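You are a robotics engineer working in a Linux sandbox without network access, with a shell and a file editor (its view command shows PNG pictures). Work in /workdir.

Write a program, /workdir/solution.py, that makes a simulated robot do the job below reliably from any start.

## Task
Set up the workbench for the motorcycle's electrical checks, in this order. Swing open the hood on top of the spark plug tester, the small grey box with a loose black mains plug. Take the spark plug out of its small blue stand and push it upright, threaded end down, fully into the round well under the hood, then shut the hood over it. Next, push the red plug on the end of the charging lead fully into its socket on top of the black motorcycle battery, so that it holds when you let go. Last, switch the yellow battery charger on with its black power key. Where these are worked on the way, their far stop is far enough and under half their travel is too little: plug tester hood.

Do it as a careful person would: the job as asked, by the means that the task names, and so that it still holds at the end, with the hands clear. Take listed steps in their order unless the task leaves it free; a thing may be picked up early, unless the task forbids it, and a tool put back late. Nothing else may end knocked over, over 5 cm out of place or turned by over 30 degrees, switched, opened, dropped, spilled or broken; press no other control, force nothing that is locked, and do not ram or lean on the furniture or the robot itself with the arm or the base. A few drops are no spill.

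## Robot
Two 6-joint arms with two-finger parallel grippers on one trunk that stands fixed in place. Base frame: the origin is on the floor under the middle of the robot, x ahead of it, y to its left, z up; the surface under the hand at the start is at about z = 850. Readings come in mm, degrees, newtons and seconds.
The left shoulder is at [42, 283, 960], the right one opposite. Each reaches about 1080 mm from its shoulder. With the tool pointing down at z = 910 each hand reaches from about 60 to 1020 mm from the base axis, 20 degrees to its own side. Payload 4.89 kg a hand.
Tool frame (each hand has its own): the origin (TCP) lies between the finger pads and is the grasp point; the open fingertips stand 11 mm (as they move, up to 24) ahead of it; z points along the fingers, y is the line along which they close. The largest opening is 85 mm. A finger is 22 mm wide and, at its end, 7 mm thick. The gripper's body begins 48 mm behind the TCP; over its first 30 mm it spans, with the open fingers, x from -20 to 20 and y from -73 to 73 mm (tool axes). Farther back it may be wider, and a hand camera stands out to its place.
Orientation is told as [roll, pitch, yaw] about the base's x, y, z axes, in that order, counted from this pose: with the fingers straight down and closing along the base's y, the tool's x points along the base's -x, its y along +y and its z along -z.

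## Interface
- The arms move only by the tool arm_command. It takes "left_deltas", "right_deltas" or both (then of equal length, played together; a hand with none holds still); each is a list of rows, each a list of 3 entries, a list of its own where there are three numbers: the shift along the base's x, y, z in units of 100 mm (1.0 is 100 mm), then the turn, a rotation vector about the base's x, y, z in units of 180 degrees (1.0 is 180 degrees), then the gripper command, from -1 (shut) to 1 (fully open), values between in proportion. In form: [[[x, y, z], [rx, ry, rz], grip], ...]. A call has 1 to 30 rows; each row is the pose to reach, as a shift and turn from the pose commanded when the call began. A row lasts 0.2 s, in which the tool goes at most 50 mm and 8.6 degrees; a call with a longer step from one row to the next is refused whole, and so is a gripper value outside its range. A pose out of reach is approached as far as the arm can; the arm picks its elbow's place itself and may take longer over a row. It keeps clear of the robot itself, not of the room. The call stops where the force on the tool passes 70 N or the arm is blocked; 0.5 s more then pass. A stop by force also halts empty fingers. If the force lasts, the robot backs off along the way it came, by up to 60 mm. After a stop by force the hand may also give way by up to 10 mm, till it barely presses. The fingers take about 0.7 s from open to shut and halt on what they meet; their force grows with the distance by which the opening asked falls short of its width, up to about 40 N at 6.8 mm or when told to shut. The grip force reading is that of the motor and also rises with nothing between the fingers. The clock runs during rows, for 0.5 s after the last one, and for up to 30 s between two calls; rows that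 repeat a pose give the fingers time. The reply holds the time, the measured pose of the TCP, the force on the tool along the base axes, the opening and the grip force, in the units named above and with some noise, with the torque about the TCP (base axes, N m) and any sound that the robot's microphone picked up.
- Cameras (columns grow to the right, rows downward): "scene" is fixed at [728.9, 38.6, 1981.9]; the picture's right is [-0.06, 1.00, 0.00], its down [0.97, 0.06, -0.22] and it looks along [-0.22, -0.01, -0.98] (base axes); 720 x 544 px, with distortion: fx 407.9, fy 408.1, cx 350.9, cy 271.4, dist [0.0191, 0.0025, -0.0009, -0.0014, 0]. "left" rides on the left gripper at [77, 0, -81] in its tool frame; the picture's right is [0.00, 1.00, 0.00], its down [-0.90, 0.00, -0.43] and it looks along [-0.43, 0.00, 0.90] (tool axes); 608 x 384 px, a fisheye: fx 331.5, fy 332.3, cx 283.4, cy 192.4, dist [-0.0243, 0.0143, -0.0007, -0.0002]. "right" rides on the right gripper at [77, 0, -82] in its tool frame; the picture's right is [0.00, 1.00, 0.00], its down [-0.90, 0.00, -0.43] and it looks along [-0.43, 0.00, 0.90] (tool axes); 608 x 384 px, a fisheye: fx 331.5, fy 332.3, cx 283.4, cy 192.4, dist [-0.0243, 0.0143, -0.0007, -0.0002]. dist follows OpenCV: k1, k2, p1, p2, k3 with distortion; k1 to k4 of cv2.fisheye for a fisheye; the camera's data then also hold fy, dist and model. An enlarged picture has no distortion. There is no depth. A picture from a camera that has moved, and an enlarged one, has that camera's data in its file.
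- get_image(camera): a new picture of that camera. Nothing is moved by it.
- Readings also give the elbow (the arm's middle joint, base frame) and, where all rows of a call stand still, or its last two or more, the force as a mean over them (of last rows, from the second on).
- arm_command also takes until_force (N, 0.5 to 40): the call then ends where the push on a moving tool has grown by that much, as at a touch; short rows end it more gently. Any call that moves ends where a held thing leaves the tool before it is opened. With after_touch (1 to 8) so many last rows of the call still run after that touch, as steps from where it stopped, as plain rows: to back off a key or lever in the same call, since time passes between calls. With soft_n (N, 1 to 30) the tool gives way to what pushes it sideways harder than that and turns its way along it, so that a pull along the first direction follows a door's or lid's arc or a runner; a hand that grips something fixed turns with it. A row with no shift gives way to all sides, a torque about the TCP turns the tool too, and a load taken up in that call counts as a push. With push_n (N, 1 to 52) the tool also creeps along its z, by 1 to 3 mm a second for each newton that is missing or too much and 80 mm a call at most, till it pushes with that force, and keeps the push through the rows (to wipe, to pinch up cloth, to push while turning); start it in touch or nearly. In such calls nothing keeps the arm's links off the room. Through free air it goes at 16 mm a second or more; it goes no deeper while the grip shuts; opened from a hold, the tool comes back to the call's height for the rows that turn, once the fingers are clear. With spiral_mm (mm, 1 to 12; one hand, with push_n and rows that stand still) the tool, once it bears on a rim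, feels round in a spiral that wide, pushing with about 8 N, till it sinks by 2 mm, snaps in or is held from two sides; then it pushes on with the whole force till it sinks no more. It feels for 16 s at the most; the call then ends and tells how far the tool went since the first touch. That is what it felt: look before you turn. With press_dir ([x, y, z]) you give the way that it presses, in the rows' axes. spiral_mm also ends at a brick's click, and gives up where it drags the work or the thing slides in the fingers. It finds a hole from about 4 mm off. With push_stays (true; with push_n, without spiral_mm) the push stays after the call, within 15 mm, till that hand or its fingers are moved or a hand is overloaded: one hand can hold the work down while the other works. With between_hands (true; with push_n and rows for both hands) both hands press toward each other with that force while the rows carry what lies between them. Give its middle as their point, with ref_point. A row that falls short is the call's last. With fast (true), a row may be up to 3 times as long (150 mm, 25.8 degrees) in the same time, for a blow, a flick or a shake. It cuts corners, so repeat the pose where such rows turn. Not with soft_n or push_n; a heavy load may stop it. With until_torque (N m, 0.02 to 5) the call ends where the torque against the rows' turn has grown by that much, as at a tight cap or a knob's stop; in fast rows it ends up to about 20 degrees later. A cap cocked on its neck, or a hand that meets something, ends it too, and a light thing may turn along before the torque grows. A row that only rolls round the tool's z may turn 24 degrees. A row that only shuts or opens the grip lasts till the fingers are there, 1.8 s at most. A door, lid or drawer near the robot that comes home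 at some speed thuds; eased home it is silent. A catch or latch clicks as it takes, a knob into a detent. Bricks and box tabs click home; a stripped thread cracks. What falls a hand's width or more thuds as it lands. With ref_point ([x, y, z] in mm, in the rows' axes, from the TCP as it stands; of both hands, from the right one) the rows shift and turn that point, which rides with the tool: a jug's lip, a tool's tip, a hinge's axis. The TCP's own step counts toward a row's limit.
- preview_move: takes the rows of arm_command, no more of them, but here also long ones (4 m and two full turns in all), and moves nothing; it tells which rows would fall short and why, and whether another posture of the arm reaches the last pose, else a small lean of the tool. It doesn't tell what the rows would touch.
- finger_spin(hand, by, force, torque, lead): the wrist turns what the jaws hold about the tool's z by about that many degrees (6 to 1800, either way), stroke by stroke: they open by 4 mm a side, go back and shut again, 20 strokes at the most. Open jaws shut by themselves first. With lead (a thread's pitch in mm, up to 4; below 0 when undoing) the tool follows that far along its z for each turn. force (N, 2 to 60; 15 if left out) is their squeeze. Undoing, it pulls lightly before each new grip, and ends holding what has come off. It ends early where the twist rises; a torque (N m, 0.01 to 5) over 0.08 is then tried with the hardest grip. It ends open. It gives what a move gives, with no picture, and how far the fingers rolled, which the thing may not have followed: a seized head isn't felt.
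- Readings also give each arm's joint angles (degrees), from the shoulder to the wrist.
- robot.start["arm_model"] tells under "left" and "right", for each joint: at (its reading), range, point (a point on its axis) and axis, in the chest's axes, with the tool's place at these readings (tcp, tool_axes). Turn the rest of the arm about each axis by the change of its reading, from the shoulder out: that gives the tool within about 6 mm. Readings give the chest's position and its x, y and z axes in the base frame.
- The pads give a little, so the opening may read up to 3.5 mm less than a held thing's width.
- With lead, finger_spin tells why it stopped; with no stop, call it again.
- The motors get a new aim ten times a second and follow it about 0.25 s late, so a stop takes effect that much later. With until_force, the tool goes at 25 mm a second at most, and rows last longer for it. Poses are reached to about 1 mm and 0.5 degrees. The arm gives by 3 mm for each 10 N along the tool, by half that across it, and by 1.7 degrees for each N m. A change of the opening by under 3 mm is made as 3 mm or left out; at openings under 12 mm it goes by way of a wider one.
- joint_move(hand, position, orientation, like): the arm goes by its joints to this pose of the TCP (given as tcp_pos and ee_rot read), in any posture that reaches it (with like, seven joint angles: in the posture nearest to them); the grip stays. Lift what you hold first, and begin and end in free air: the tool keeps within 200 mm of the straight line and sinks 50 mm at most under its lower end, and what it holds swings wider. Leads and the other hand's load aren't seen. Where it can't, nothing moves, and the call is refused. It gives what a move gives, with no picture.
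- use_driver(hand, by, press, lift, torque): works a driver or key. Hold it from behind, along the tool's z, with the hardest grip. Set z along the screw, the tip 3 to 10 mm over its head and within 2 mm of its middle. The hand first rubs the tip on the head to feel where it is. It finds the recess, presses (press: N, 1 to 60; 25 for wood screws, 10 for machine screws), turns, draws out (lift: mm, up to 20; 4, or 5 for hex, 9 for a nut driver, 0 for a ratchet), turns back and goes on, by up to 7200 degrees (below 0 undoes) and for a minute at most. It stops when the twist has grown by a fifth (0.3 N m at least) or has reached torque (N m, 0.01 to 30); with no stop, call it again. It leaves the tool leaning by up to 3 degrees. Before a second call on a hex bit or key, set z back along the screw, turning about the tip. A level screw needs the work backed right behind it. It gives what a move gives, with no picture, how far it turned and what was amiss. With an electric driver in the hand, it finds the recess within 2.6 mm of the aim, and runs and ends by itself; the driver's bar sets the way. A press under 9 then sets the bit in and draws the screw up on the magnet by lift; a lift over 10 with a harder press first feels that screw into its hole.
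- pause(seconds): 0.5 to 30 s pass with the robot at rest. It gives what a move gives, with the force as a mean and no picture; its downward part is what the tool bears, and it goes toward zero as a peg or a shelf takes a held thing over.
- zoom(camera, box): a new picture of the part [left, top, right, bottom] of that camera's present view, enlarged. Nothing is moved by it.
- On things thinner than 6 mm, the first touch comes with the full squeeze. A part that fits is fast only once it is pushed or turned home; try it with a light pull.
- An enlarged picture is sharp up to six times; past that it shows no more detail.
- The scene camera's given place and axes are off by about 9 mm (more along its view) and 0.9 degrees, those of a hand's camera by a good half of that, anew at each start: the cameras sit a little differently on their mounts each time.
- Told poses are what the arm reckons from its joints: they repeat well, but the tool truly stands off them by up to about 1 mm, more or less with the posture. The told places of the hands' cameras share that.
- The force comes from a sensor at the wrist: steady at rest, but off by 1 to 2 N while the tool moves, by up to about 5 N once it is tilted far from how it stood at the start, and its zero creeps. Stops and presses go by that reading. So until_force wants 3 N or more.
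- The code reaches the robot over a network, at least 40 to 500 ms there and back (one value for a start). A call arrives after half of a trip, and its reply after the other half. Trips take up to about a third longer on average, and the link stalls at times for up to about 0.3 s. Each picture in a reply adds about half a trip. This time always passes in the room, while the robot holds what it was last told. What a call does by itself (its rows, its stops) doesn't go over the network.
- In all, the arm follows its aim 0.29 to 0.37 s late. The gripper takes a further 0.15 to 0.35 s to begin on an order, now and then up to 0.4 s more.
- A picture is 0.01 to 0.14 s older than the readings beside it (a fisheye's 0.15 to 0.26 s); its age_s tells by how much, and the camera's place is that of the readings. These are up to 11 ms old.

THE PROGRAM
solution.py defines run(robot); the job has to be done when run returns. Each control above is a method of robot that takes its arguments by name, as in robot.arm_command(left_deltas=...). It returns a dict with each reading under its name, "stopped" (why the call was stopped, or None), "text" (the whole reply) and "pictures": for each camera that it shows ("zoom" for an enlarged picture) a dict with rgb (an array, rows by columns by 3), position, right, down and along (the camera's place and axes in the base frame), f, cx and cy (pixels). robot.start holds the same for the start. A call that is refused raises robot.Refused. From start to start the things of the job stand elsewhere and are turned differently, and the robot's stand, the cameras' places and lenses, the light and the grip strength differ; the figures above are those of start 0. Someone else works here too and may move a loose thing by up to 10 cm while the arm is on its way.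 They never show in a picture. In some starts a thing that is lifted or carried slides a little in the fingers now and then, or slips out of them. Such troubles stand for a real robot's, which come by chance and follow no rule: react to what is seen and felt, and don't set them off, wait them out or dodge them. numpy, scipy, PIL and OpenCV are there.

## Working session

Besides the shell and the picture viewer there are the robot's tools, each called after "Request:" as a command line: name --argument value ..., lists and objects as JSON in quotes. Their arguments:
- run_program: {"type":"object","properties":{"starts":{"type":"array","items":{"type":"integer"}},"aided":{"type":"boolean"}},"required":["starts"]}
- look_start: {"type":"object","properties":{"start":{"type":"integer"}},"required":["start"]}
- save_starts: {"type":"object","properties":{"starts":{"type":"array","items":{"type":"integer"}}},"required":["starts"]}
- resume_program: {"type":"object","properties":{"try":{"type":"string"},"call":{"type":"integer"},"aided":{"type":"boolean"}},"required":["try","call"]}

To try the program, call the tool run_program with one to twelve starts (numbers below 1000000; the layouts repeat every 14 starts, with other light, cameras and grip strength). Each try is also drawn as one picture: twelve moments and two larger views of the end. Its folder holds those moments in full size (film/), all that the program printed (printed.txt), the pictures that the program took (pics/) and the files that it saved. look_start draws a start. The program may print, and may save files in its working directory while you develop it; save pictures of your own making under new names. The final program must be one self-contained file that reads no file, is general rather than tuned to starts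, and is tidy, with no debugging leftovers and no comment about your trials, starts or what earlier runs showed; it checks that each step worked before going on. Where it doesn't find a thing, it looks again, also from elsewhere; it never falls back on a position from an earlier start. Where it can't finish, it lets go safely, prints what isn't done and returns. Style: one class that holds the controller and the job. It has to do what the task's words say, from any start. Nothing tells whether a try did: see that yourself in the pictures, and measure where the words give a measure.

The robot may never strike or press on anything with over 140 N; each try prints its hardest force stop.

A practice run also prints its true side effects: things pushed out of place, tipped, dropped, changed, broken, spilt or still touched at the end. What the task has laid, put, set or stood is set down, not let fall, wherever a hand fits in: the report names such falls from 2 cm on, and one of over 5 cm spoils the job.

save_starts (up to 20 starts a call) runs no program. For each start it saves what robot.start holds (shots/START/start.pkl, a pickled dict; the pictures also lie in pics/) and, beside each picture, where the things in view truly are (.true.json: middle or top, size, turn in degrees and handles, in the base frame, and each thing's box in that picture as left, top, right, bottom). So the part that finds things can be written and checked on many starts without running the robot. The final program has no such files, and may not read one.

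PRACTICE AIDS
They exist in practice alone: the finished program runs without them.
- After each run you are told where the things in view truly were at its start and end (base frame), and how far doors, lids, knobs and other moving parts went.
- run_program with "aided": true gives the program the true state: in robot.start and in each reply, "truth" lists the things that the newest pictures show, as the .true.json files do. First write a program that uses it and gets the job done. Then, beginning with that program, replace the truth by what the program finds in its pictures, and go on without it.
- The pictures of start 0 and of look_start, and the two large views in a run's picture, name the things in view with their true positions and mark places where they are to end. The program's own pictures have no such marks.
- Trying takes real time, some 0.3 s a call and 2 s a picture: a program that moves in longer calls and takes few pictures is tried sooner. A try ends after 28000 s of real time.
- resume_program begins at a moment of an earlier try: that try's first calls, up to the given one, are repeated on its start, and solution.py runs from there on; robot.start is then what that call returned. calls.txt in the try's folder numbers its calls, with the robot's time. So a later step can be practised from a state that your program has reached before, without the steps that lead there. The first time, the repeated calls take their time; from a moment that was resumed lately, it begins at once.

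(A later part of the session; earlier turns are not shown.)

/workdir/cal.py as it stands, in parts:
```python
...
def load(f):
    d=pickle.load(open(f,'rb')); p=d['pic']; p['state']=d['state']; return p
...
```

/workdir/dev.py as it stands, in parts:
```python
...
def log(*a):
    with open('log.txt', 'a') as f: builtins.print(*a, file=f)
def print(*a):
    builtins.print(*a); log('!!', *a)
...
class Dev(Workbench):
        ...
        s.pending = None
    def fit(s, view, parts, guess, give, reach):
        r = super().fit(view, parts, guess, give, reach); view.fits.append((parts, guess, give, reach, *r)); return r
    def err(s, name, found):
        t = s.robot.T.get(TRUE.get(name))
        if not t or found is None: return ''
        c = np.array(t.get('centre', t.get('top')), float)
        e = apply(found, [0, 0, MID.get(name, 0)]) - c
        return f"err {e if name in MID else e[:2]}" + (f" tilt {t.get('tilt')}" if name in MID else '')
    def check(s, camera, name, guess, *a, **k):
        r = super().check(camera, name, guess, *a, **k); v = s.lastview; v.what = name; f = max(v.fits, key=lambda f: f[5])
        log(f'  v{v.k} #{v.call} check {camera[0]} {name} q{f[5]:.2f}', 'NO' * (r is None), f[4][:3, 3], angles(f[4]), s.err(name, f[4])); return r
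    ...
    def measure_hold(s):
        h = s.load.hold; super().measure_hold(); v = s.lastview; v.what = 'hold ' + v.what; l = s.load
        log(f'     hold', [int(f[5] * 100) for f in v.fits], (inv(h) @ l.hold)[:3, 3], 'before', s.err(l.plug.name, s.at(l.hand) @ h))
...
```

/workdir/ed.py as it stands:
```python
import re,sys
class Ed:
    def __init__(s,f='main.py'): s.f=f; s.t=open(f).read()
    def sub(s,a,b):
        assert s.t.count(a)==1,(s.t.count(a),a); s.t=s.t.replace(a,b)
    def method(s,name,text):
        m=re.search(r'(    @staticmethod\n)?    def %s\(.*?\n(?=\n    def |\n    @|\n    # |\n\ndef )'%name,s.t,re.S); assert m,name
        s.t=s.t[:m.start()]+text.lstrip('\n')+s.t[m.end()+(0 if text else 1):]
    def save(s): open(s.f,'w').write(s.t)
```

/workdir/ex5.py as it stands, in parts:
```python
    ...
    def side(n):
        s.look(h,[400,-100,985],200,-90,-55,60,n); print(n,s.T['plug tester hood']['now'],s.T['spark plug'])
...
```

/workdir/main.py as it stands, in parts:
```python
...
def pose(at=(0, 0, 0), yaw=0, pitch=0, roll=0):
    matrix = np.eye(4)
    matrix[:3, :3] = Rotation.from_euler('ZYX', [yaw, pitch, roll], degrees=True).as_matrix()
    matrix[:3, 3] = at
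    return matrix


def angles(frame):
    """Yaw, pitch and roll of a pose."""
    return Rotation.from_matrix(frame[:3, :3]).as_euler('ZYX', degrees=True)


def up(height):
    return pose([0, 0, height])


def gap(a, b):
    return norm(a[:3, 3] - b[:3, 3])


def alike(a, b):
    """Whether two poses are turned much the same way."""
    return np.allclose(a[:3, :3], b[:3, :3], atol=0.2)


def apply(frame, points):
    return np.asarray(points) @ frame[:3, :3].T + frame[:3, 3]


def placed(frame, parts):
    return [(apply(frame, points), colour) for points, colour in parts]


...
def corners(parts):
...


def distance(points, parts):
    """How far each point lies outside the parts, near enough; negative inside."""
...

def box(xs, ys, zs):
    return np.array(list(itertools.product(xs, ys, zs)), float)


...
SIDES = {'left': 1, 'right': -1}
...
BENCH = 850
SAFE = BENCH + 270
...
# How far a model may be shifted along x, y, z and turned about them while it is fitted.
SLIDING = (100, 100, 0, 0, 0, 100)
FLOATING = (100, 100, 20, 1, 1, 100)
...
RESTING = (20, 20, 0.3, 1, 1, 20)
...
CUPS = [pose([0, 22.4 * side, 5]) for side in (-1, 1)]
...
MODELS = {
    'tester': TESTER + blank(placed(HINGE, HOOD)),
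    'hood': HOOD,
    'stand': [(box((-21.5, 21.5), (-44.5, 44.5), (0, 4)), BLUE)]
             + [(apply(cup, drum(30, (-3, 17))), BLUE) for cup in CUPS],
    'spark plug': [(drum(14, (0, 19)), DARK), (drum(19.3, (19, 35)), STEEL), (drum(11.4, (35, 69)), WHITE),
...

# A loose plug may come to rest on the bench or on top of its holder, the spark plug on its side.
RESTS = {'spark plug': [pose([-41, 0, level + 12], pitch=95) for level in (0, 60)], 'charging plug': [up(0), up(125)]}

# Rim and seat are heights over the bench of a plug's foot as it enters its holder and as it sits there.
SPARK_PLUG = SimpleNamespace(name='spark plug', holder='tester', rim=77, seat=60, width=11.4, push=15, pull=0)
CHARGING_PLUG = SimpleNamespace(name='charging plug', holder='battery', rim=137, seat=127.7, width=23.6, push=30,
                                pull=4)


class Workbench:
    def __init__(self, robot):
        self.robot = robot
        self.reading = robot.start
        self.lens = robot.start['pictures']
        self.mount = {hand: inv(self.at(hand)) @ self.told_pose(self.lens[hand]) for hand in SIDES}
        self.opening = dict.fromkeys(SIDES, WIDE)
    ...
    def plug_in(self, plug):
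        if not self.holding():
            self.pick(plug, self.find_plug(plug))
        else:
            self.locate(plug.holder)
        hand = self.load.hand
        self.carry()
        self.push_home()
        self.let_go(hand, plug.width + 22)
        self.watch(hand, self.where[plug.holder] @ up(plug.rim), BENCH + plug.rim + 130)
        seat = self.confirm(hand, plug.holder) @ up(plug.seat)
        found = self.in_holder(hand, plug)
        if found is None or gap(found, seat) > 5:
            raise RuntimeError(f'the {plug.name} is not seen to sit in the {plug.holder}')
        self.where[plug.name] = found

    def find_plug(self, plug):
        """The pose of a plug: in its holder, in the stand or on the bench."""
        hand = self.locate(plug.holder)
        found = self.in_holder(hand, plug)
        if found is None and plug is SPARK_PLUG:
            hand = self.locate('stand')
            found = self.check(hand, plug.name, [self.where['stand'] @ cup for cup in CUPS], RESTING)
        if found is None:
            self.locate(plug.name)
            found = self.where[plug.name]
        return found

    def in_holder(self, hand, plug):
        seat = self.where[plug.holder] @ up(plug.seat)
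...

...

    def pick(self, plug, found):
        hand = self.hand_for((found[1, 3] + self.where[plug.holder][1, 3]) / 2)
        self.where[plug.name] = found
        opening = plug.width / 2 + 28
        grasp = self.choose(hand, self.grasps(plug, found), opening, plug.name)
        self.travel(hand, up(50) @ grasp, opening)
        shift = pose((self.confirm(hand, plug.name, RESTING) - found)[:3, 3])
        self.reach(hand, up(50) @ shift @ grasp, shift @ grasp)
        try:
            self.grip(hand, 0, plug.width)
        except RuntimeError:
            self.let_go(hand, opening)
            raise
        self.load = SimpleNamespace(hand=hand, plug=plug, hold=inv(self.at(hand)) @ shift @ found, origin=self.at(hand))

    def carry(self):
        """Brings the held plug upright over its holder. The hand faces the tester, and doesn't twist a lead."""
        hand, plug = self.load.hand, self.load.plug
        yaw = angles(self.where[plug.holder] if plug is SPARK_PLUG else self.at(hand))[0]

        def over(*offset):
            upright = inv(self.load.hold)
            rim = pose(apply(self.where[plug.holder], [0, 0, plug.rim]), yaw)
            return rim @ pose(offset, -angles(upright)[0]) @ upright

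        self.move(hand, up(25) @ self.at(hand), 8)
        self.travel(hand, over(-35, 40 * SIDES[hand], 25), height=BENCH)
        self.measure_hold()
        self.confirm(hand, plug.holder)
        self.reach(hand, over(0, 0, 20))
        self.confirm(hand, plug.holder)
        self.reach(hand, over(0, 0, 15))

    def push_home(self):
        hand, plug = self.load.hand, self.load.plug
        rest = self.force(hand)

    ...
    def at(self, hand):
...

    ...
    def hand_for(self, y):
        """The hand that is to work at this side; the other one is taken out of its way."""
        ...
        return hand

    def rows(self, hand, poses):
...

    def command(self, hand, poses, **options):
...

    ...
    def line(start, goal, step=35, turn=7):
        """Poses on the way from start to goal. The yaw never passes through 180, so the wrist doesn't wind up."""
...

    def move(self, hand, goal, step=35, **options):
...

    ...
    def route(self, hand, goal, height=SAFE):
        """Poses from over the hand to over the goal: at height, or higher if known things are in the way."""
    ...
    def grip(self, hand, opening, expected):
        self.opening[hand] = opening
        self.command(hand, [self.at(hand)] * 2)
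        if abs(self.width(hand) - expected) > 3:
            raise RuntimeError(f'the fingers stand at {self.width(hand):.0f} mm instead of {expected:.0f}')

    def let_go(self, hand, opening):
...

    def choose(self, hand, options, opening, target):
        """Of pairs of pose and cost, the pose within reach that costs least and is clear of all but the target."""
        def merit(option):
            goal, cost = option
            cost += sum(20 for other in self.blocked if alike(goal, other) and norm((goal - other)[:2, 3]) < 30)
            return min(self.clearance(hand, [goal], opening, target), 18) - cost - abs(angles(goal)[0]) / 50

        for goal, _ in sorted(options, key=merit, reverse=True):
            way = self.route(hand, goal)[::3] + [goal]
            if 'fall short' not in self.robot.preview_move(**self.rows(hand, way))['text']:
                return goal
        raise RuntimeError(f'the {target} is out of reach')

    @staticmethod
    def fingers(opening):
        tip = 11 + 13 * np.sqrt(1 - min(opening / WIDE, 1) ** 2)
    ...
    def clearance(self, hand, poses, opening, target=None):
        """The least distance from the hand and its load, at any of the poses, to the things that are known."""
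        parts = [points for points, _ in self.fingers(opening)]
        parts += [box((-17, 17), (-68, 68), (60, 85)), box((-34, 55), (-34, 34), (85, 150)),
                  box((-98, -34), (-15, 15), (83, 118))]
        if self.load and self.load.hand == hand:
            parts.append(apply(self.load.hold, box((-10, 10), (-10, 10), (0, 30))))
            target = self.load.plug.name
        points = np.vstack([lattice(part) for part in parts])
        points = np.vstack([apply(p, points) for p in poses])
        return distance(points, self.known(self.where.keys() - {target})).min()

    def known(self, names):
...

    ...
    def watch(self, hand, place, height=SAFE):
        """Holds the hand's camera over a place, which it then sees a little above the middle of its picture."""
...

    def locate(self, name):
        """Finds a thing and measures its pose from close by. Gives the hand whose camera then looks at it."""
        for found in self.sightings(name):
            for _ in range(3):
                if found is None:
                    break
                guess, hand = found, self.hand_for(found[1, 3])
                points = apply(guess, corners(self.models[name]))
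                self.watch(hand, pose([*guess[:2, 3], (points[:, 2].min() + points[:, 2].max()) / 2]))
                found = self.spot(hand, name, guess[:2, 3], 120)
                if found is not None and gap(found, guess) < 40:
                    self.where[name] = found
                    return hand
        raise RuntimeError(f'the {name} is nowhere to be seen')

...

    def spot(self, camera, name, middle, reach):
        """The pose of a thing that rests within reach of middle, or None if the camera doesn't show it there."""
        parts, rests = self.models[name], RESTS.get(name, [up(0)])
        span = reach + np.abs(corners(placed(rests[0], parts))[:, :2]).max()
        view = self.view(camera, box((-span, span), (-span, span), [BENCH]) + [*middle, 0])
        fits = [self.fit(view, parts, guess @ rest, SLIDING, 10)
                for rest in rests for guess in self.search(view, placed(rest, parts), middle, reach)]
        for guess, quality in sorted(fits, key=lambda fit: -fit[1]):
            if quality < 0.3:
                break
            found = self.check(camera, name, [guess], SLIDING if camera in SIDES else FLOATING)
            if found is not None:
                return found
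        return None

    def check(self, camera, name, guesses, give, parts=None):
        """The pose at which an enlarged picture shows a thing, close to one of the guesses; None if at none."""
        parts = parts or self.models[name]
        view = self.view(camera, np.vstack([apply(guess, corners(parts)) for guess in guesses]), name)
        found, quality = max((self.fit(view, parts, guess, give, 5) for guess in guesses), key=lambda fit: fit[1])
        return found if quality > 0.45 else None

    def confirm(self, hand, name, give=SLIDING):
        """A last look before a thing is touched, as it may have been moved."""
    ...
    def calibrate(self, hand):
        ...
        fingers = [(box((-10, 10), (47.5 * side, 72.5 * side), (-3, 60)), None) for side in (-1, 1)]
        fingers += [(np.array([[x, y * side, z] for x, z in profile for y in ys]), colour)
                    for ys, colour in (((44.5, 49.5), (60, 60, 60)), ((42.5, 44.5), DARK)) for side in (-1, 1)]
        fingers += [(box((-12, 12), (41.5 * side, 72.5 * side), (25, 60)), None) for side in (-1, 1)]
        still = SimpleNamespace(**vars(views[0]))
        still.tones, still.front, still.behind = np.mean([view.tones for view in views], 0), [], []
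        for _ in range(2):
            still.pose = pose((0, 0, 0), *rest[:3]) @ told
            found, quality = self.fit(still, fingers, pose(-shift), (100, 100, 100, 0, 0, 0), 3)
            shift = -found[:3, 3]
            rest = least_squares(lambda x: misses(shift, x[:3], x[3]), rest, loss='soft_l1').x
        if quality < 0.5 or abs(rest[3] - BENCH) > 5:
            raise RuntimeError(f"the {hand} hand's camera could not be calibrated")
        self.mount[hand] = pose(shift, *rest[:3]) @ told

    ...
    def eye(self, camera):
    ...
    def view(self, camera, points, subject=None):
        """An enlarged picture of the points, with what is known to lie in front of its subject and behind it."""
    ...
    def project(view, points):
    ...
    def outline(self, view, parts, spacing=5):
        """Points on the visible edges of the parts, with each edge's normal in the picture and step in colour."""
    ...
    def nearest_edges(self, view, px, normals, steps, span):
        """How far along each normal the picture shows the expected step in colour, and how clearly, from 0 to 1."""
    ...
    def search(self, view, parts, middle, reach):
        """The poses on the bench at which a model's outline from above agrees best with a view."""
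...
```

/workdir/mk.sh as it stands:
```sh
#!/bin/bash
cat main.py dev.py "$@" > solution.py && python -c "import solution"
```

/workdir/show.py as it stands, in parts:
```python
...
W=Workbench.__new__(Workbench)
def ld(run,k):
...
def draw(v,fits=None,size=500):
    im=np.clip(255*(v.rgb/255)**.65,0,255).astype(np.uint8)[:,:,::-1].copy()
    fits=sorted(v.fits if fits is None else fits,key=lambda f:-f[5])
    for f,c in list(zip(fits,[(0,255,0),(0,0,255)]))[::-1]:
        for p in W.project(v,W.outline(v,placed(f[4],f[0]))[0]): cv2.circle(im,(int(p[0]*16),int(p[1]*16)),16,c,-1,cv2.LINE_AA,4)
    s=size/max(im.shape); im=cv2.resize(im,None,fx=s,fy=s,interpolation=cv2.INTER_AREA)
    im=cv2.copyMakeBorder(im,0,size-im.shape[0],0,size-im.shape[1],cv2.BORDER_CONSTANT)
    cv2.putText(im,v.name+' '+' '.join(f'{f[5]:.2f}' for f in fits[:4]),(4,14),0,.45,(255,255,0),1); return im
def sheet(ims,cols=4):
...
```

View /workdir/tmp/a.png

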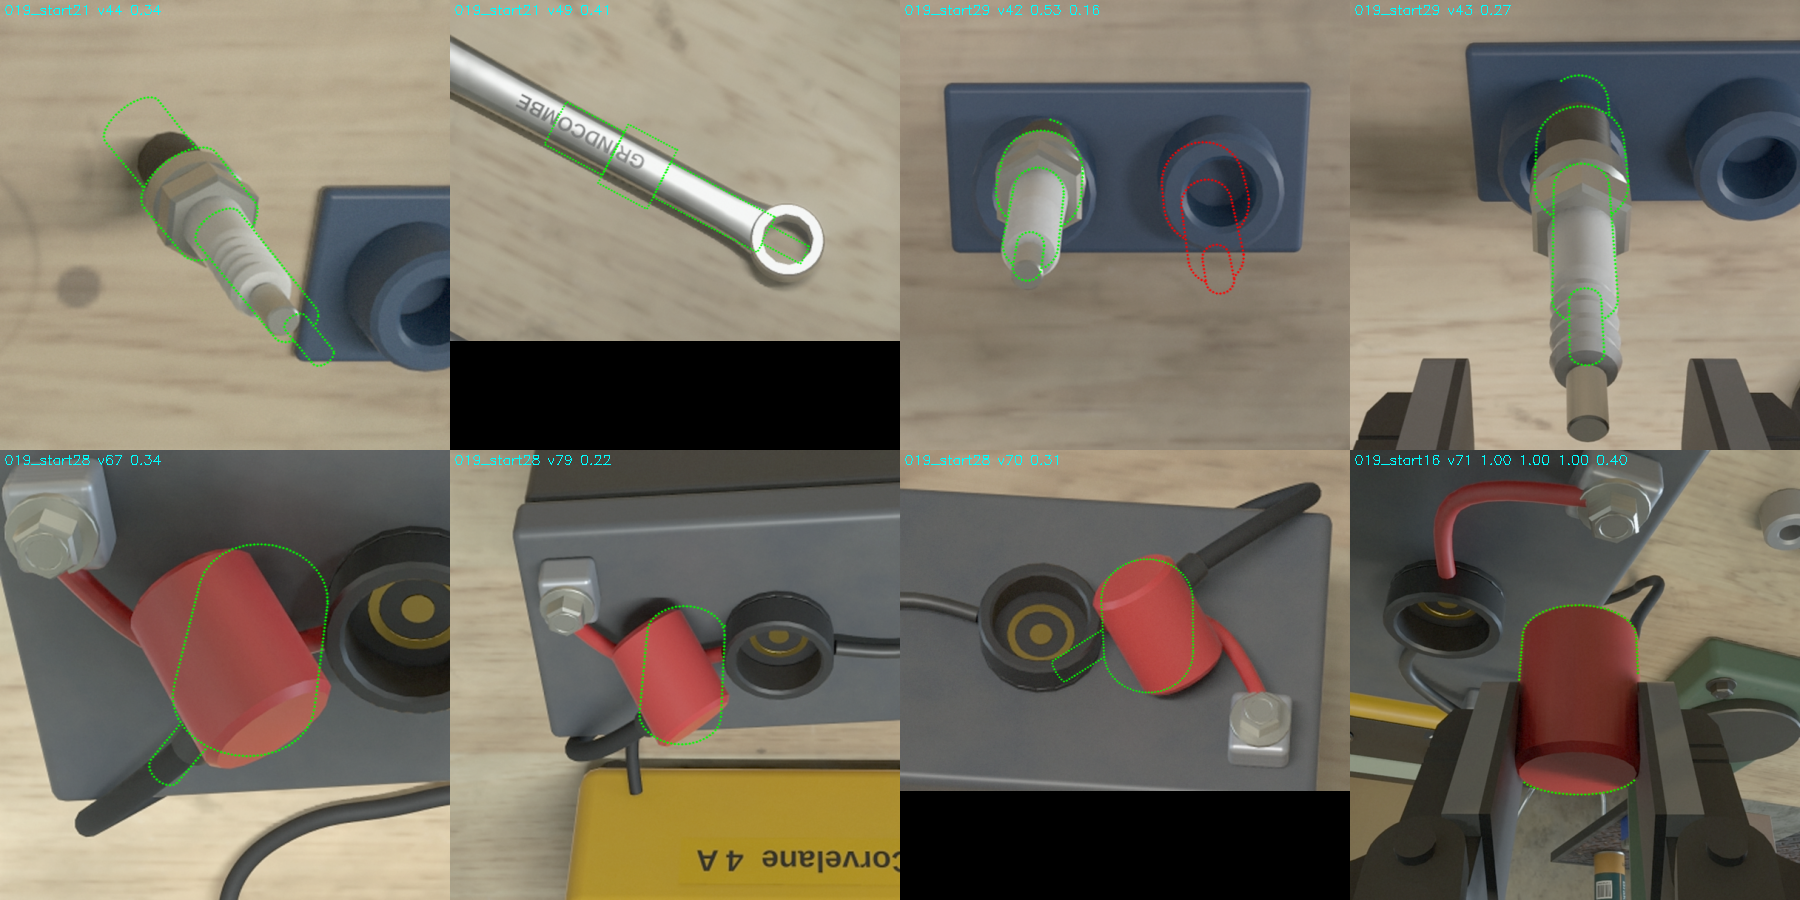

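```bash
cd /workdir && python - <<'E'
from ed import Ed
e=Ed()
e.method('fit','''
    def fit(self, views, parts, guess, give, reach):
        """Draws a model onto the edges within reach of it. Gives its pose and the share of its edges that are seen."""
        free = np.flatnonzero(give)
        spring = 4 / np.array(give)[free] ** 2
        state = np.zeros(6)
        pivot = pose(guess[:3, 3], np.degrees(np.arctan2(-guess[0, 1], guess[1, 1])))

        def moved(step):
            return pivot @ pose(step[:3], *step[:2:-1]) @ inv(pivot) @ guess

        for reach in np.geomspace(reach, 0.8, 5):
            probes = [moved(state + probe) @ inv(moved(state)) for probe in 0.1 * np.eye(6)[free]]
            edges = [self.offsets(view, placed(moved(state), parts), probes, reach) for view in views]
            if min(map(len, edges)) < 15:
                return guess, 0
            (shift, trust, pixel), slope = np.vstack(edges).T[:3], np.vstack(edges)[:, 3:] / 0.1
            change = np.zeros(len(free))
            for width in (1, 0.5, 0.3, 0.2, 0.2):
                weight = trust / (1 + ((shift - slope @ change) / (width * np.maximum(reach, 3 * pixel))) ** 2)
                change = np.linalg.solve(slope.T * weight @ slope + np.diag(spring + 0.02),
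                                         slope.T @ (weight * shift) - spring * state[free])
            state[free] += change
        return moved(state), np.mean(trust * (np.abs(shift - slope @ change) < np.maximum(0.6, 1.5 * pixel)))

    def offsets(self, view, parts, probes, reach):
        """A row for each point of an outline: how far off its edge is seen, how clearly, the size of a pixel there,
        and how far each of the probing motions would move the point toward it."""
        points, normals, steps = self.outline(view, parts)
        if not len(points):
            return []
        px = self.project(view, points)
        pixel = norm(points - view.pose[:3, 3], axis=1) / view.f
        shift, trust = self.nearest_edges(view, px, normals, steps, np.ceil(max(reach / pixel.mean(), 2.5)))
        moves = [((self.project(view, apply(probe, points)) - px) * normals).sum(1) * pixel for probe in probes]
        return np.transpose([shift * pixel, trust, pixel, *moves])
''')
e.sub('self.fit(still,','self.fit([still],')
e.sub('self.fit(view, parts, guess @ rest','self.fit([view], parts, guess @ rest')
e.sub('self.fit(view, parts, guess, give, 5)','self.fit([view], parts, guess, give, 5)')
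e.save()
e=Ed('dev.py')
e.sub('''    def fit(s, view, parts, guess, give, reach):
        r = super().fit(view, parts, guess, give, reach); view.fits.append((parts, guess, give, reach, *r)); return r''','''    def fit(s, views, parts, guess, give, reach):
        r = super().fit(views, parts, guess, give, reach); views[-1].fits.append((parts, guess, give, reach, *r)); return r''')
e.save()
E
cat > t9.py <<'E'
from show import *
import time
np.set_printoptions(precision=1,suppress=True)
FREE=(100,)*6
def tumbled(name,guess):
    mid=corners(MODELS[name])[:,2].max()/2
    c=apply(guess,[0,0,mid])
    return [pose(c,yaw,tilt)@up(-mid) for tilt,n in ((0,4),(45,8),(90,12)) for yaw in np.arange(n)*360/n]
ims=[]
for run,ks in (('019_start21',(44,45,47,49,50,52)),('019_start29',(42,43)),('019_start28',(67,79,70,71,72,80)),('019_start16',(67,69))):
    for k in ks:
        v=ld(run,k); g=max(v.fits,key=lambda f:f[5]); t=time.time(); name=v.what
        fits=[(g[0],x,FREE,8,*W.fit([v],g[0],x,FREE,8)) for x in tumbled(name,g[4])]
        fits.sort(key=lambda f:-f[5]); b=fits[0][4]; T=v.T.get(name)
        print(run,k,f'{time.time()-t:.1f}s old {g[5]:.2f}',[int(f[5]*100) for f in fits[:6]],apply(b,[0,0,41 if 'spark' in name else 15])-T['centre'],round(np.degrees(np.arccos(b[2,2]))),T['tilt'])
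        ims.append(draw(v,fits[:1],size=330))
sheet(ims,6)
E
python t9.py
```

```text
019_start21 44 0.4s old 0.34 [72, 72, 71, 71, 71, 51] [ 2.8  0.7 -3.4] 0 0
019_start21 45 0.5s old 0.24 [22, 17, 16, 16, 16, 15] [ -68.3 -219.2   22.9] 101 0
019_start21 47 0.4s old 0.29 [21, 21, 18, 17, 16, 14] [ -87.1 -174.7  -32.7] 18 0
019_start21 49 0.2s old 0.41 [50, 45, 45, 41, 35, 29] [179.3  69.9 -58.5] 105 0
019_start21 50 0.2s old 0.40 [47, 46, 45, 39, 31, 25] [189.4  71.8 -14.9] 105 0
019_start21 52 0.2s old 0.24 [26, 26, 25, 25, 25, 25] [336.3 252.  -36.9] 36 0
019_start29 42 0.4s old 0.53 [81, 81, 81, 81, 30, 29] [0.5 0.2 2.7] 1 0
019_start29 43 0.4s old 0.27 [45, 45, 44, 43, 40, 40] [-2.5 -0.5 -4.8] 10 0
019_start28 67 0.5s old 0.34 [89, 88, 85, 84, 82, 76] [-2.   1.4  3. ] 47 45
019_start28 79 0.4s old 0.22 [91, 87, 83, 68, 63, 54] [-4.6  0.5  3. ] 59 45
019_start28 70 0.2s old 0.31 [90, 89, 88, 87, 85, 85] [-1.8 -0.5  0.4] 95 45
019_start28 71 0.2s old 0.35 [43, 43, 42, 42, 39, 38] [348.6 210.1  -0.6] 2 45
019_start28 72 0.2s old 0.36 [70, 61, 43, 41, 40, 40] [ 23.    3.2 -44.4] 88 45
019_start28 80 0.3s old 0.31 [37, 37, 35, 34, 34, 32] [ -33.1   93.6 -132.9] 107 45
019_start16 67 0.2s old 0.93 [88, 86, 82, 80, 77, 74] [ 6.8 -3.5 -9. ] 3 0
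019_start16 69 0.2s old 0.89 [88, 72, 69, 69, 69, 68] [-0.8  0.8  1.6] 0 0
```

View /workdir/tmp/a.png

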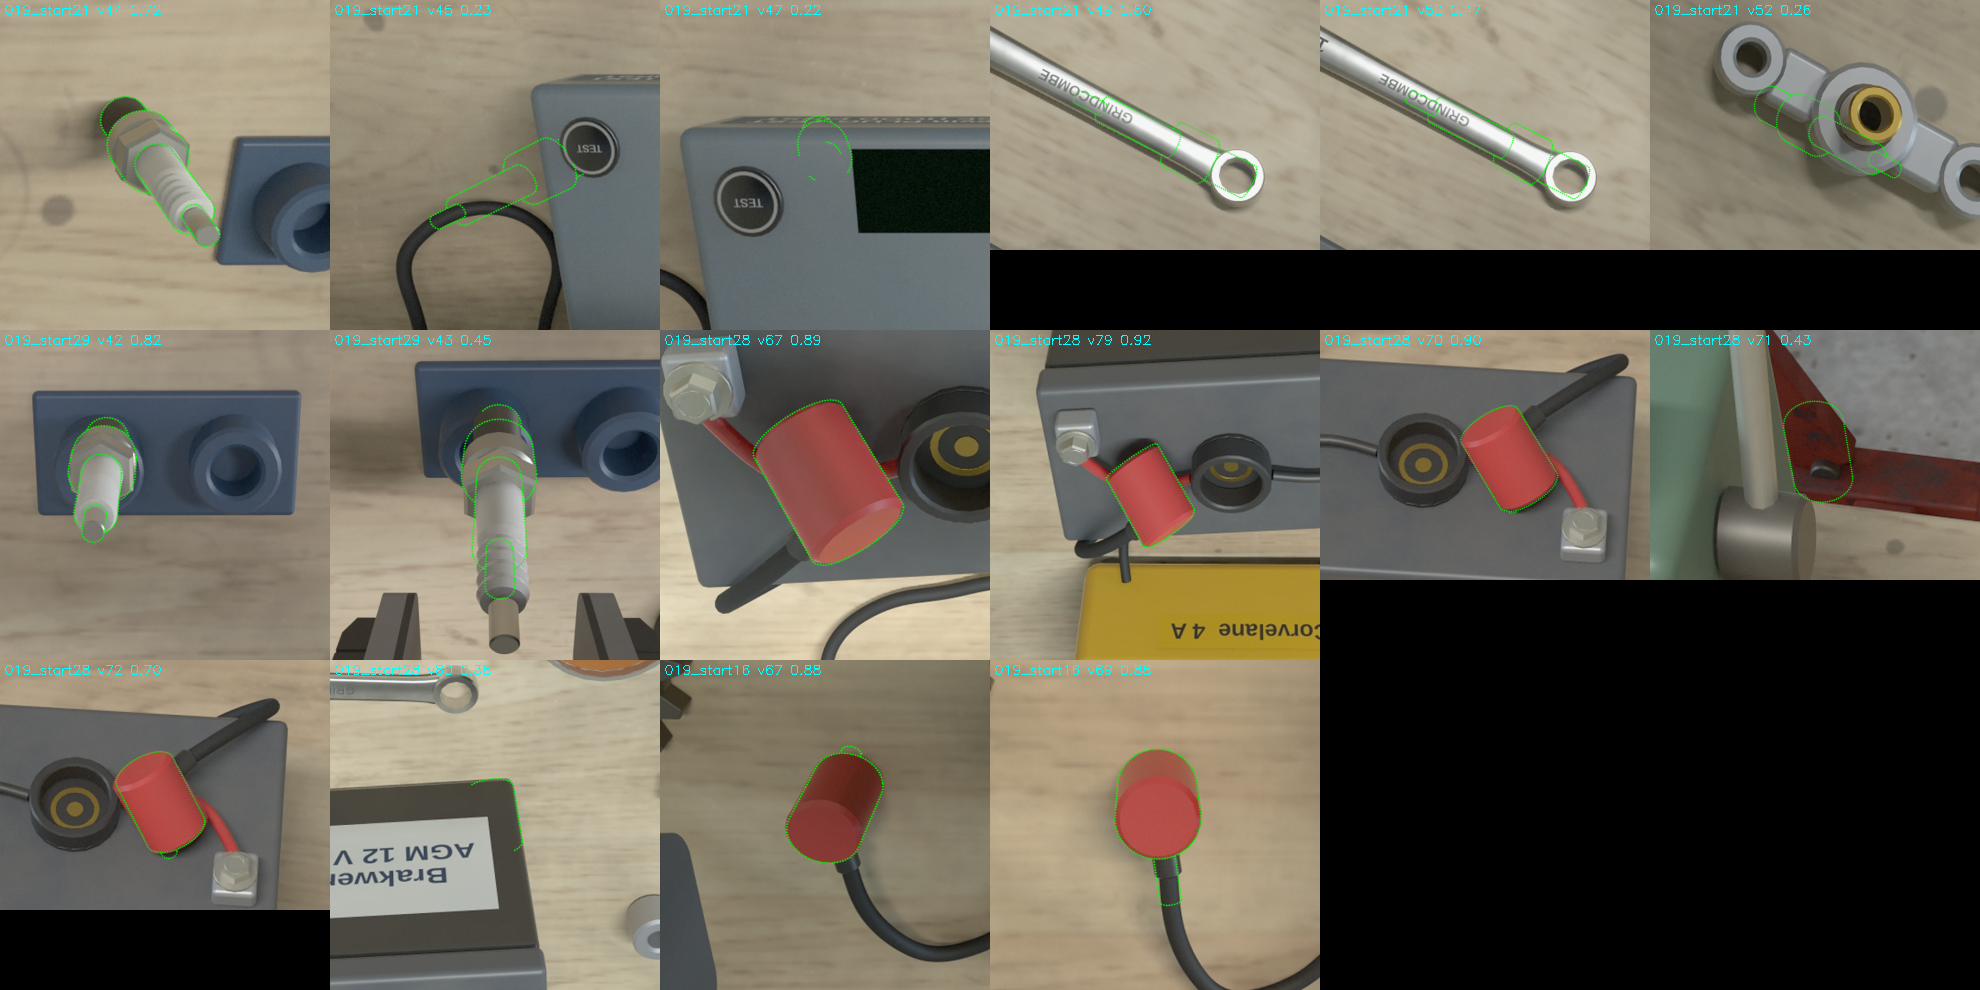

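```bash
cd /workdir && python - <<'E'
from ed import Ed
e=Ed()
e.sub('''Gives its pose and the share of its edges that are seen."""
        free''','''Gives its pose and how well each edge point is seen."""
        free''')
e.sub('return guess, 0\n','return guess, np.zeros(1)\n')
e.sub('return moved(state), np.mean(trust * (np.abs(shift - slope @ change) < np.maximum(0.6, 1.5 * pixel)))',
      'return moved(state), trust * (np.abs(shift - slope @ change) < np.maximum(0.6, 1.5 * pixel))')
e.sub('''    def fit(self, views''','''    def best_fit(self, views, parts, guesses, give, reach=5):
        """Of the fits from several guesses, the pose that explains most edges and the share of them that is seen."""
        fits = [self.fit(views, parts, guess, give, reach) for guess in guesses]
        found, seen = max(fits, key=lambda fit: np.sum(fit[1] - 0.3))
        return found, seen.mean()

    def fit(self, views''')
e.sub('found, quality = self.fit([still], fingers, pose(-shift), (100, 100, 100, 0, 0, 0), 3)','found, quality = self.best_fit([still], fingers, [pose(-shift)], (100, 100, 100, 0, 0, 0), 3)')
e.method('spot','''
    def spot(self, camera, name, middle, reach):
        """The pose of a thing that rests within reach of middle, or None if the camera doesn't show it there."""
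        parts, rests = self.models[name], RESTS.get(name, [up(0)])
        span = reach + np.abs(corners(placed(rests[0], parts))[:, :2]).max()
        view = self.view(camera, box((-span, span), (-span, span), [BENCH]) + [*middle, 0])
        fits = [self.best_fit([view], parts, [guess @ rest], SLIDING, 10)
                for rest in rests for guess in self.search(view, placed(rest, parts), middle, reach)]
        for guess, quality in sorted(fits, key=lambda fit: -fit[1])[:8]:
            if quality < 0.3:
                break
            if name in RESTS:
                found = self.check(camera, name, tumbled(guess, parts), FREE, least=0.6)
            else:
                found = self.check(camera, name, [guess], SLIDING if camera in SIDES else FLOATING)
            if found is not None:
                return found
        return None
''')
e.method('check','''
    def check(self, camera, name, guesses, give, parts=None, least=0.45):
        """The pose at which an enlarged picture shows a thing, close to one of the guesses; None if at none."""
        parts = parts or self.models[name]
        view = self.view(camera, np.vstack([apply(guess, corners(parts)) for guess in guesses]), name)
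        found, quality = self.best_fit([view], parts, guesses, give)
        return found if quality > least else None

    def measure(self, hand, name, guess):
        """The pose of a plug, however it stands or lies, from views of it from two sides."""
        parts, start, views = MODELS[name], self.at(hand), []
        guesses = tumbled(guess, parts)
        for aside in ([0, -70, 0], [60, 70, 0]):
            self.travel(hand, pose(aside) @ start)
            views.append(self.view(hand, np.vstack([apply(guess, corners(parts)) for guess in guesses]), name))
        found = self.best_fit(views, parts, guesses, FREE, 8)[0]
        if found[2, 2] > np.cos(np.radians(8)):
            bases, give = [pose(found[:3, 3])], UPRIGHT
        else:
            bases, give = [found, found @ pose([0, 0, corners(parts)[:, 2].max()], pitch=180)], FREE
        guesses = [base @ pose(yaw=spin) for base in bases for spin in range(0, 360, 15)]
        found, quality = self.best_fit(views, parts, guesses, give)
        if quality < 0.5:
            raise RuntimeError(f"the {name} can't be made out")
        return found
''')
e.sub('''def box(xs''','''def tumbled(frame, parts):
    """A model's pose, and others round the same middle in which it stands, leans or lies every way."""
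    half = corners(parts)[:, 2].max() / 2
    return [frame] + [pose(apply(frame, [0, 0, half]), yaw, tilt) @ up(-half)
                      for tilt, step in ((0, 90), (45, 45), (90, 30)) for yaw in range(0, 360, step)]


def box(xs''')
e.sub('''SLIDING = ''','''FREE = (100, 100, 100, 100, 100, 100)
UPRIGHT = (100, 100, 100, 0, 0, 100)
SLIDING = ''')
e.sub('''# A loose plug may come to rest on the bench or on top of its holder, the spark plug on its side.
RESTS = {'spark plug': [pose([-41, 0, level + 12], pitch=95) for level in (0, 60)], 'charging plug': [up(0), up(125)]}
''','''# A loose plug is looked for lying and standing, on the bench and on top of its holder.
RESTS = {'spark plug': [up(level) @ rest for level in (0, 60) for rest in (pose([-41, 0, 12], pitch=95), up(0))],
         'charging plug': [up(level) @ rest for level in (0, 125) for rest in (up(0), pose([0, 15, 12], roll=90))]}
''')
e.sub('''# Rim and seat are heights over the bench of a plug's foot as it enters its holder and as it sits there.
SPARK_PLUG = SimpleNamespace(name='spark plug', holder='tester', rim=77, seat=60, width=11.4, push=15, pull=0)
CHARGING_PLUG = SimpleNamespace(name='charging plug', holder='battery', rim=137, seat=127.7, width=23.6, push=30,
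                                pull=4)
''','''# Rim and seat are heights over the bench of a plug's foot as it enters its holder and as it sits there.
# The grips are poses of the hand on the plug, leaning less or more, that leave its foot free; they may be turned
# round the plug by the spins, which keep the fingers off a lead.
SPARK_PLUG = SimpleNamespace(
    name='spark plug', holder='tester', rim=77, seat=60, width=11.4, push=15, pull=0,
    grips=[pose([-5, 0, 62.5], pitch=-15), pose([-18, 0, 61], pitch=-45), pose([-20, 0, 58], pitch=-60)],
    spins={spin: 0 for spin in range(0, 360, 15)})
CHARGING_PLUG = SimpleNamespace(
    name='charging plug', holder='battery', rim=137, seat=127.7, width=23.6, push=30, pull=4,
    grips=[up(37), pose([-9.5, 0, 38.8], pitch=-30), pose([-15, 0, 36], pitch=-50)],
    spins={spin + half: abs(spin) / 10 for spin in range(-45, 46, 15) for half in (0, 180)})
''')
e.method('grasps','')
e.method('find_plug','''
    def find_plug(self, plug):
        """The pose of a plug: in its holder, in the stand or wherever it has come to rest."""
        hand = self.locate(plug.holder)
        found = self.in_holder(hand, plug)
        if found is None and plug is SPARK_PLUG:
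            hand = self.locate('stand')
            found = self.check(hand, plug.name, [self.where['stand'] @ cup for cup in CUPS], RESTING)
        if found is None:
            hand = self.locate(plug.name)
            found = self.where[plug.name]
        return self.measure(hand, plug.name, found)
''')
e.method('pick','''
    def pick(self, plug, found):
        hand = self.hand_for((found[1, 3] + self.where[plug.holder][1, 3]) / 2)
        self.where[plug.name] = found
        opening = plug.width / 2 + 28
        options = [(found @ pose(yaw=spin) @ grip, cost + rank)
                   for spin, cost in plug.spins.items() for rank, grip in enumerate(plug.grips)]
        grasp = self.choose(hand, options, opening, plug.name)
        self.travel(hand, up(50) @ grasp, opening)
        shift = pose((self.confirm(hand, plug.name, RESTING) - found)[:3, 3])
        self.reach(hand, up(50) @ shift @ grasp, shift @ grasp)
        try:
            self.grip(hand, 0, plug.width)
        except RuntimeError:
            self.let_go(hand, opening)
            raise
        self.load = SimpleNamespace(hand=hand, plug=plug, hold=inv(self.at(hand)) @ shift @ found, origin=self.at(hand))
''')
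e.method('carry','''
    def carry(self):
        """Brings the held plug upright over its holder, if it can with the hand facing the tester or untwisted."""
        hand, plug = self.load.hand, self.load.plug

        def over(yaw, *offset):
            grip = inv(self.load.hold)
            rim = pose(apply(self.where[plug.holder], [0, 0, plug.rim]), yaw)
            return rim @ pose(offset, -angles(grip)[0]) @ grip

        self.move(hand, up(25) @ self.at(hand), 8)
        best = angles(self.where[plug.holder] if plug is SPARK_PLUG else self.at(hand))[0]
        options = [(over(best + turn, 0, 0, 15), abs(turn) / 10) for turn in range(-150, 151, 30)]
        yaw = angles(self.choose(hand, options, plug.width, plug.name))[0]
        self.travel(hand, over(yaw, -35, 40 * SIDES[hand], 25), height=BENCH)
        self.measure_hold()
        self.confirm(hand, plug.holder)
        self.reach(hand, over(yaw, 0, 0, 20))
        self.confirm(hand, plug.holder)
        self.reach(hand, over(yaw, 0, 0, 15))
''')
e.method('choose','''
    def choose(self, hand, options, opening, target):
        """Of pairs of pose and cost, a pose within reach: cheap, near to upright and clear of all but the target."""
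        def merit(option):
            goal, cost = option
            cost += np.abs(angles(goal)) @ [0.02, 0.05, 0.3]
            cost += sum(20 for other in self.blocked if alike(goal, other) and norm((goal - other)[:2, 3]) < 30)
            return min(self.clearance(hand, [goal], opening, target), 18) - cost

        for goal, _ in sorted((option for option in options if option[0][2, 2] > 0.45), key=merit, reverse=True):
            way = self.route(hand, goal)[::3] + [goal]
            if 'fall short' not in self.robot.preview_move(**self.rows(hand, way))['text']:
                return goal
        raise RuntimeError(f'the hand has no way to get at the {target}')
''')
e.sub('''        if abs(self.width(hand) - expected) > 3:
''','''        if abs(self.width(hand) - expected) > 3:
            self.blocked.append(self.at(hand))
''')
e.sub('''        return distance(points, self.known(self.where.keys() - {target})).min()''','''        return min(distance(points, self.known(self.where.keys() - {target})).min(), points[:, 2].min() - BENCH + 15)''')
e.sub('''                points = apply(guess, corners(self.models[name]))
                self.watch(hand, pose([*guess[:2, 3], (points[:, 2].min() + points[:, 2].max()) / 2]))
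                found = self.spot(hand, name, guess[:2, 3], 120)
                if found is not None and gap(found, guess) < 40:
''','''                middle = up(corners(self.models[name])[:, 2].max() / 2)
                self.watch(hand, guess @ middle)
                found = self.spot(hand, name, (guess @ middle)[:2, 3], 120)
                if found is not None and gap(found @ middle, guess @ middle) < 40:
''')
e.save()
e=Ed('dev.py')
e.sub('''views[-1].fits.append((parts, guess, give, reach, *r)); return r''','''views[-1].fits.append((parts, guess, give, reach, r[0], r[1].mean())); return r
    def best_fit(s, views, parts, guesses, give, reach=5):
        r = super().best_fit(views, parts, guesses, give, reach); s.best = (parts, guesses[0], give, reach, *r)
        for v in views: v.best = s.best
        return r
    def measure(s, hand, name, guess):
        try: return super().measure(hand, name, guess)
        finally:
            v = s.lastview; v.what = name; f = s.best
            log(f'  v{v.k} #{v.call} measure {name} q{f[5]:.2f}', f[4][:3, 3], angles(f[4]), f'tilt {np.degrees(np.arccos(min(f[4][2, 2], 1))):.0f}', s.err(name, f[4]), s.robot.T.get(name, {}).get('yaw'))''')
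e.sub('f = max(v.fits, key=lambda f: f[5])','f = s.best')
e.save()
e=Ed('show.py')
e.sub("fits=sorted(v.fits if fits is None else fits,key=lambda f:-f[5])","fits=[v.best] if fits is None and hasattr(v,'best') else sorted(v.fits if fits is None else fits,key=lambda f:-f[5])")
e.save()
E
cat > exfault.py <<'E'


class Fault(Dev):
    """Lets a plug slip out, somewhere on its way."""
    which = ('spark plug', 'charging plug')
    def __init__(s, robot):
        super().__init__(robot); s.rng = np.random.default_rng(int(abs(s.lens['scene']['position'][0]) * 10)); s.todo = list(s.which)
    def travel(s, hand, goal, opening=None, height=SAFE):
        if s.load and s.load.plug.name in s.todo:
            name = s.load.plug.name; s.todo.remove(name)
            way = s.route(hand, goal, height); first = s.line(s.at(hand), way[0], 20)
            way = first + [p for leg in zip(way, way[1:]) for p in s.line(*leg, 45, 8)]
            i = s.rng.integers(1, len(way)); rows = s.rows(hand, (way[:i + 3] + way[:i + 3][-1:] * 3)[:30])
            for r in rows[hand + '_deltas'][max(i - 2, 0):]: r[2] = -0.1
            s.reading = s.robot.arm_command(**rows); log('DROP', name, 'row', i, len(way), way[i][:3, 3] - [0, 0, BENCH])
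            s.command(hand, [s.at(hand)] * 2)
        super().travel(hand, goal, opening, height)
Dev = Fault
E
cat > lg.sh <<'E'
#!/bin/bash
# lg.sh RUN... : the telling lines of logs
for r in "$@"; do echo "--- $r"; grep -v ' spot \|tester q\|battery q\|stand q\|charger q\|hood\|calib\|matches\| lit \|check s .* NO' runs/$r/log.txt | awk '/check . (spark|charging) plug q0.[012]. NO/{next}{print}' | sed 's/stopped in row.*commanded pose[^h]*//; s/  */ /g' | cut -c1-140 | head -${N:-45}; done
E
chmod +x lg.sh; ./mk.sh exfault.py
```

```text
(no output)
```

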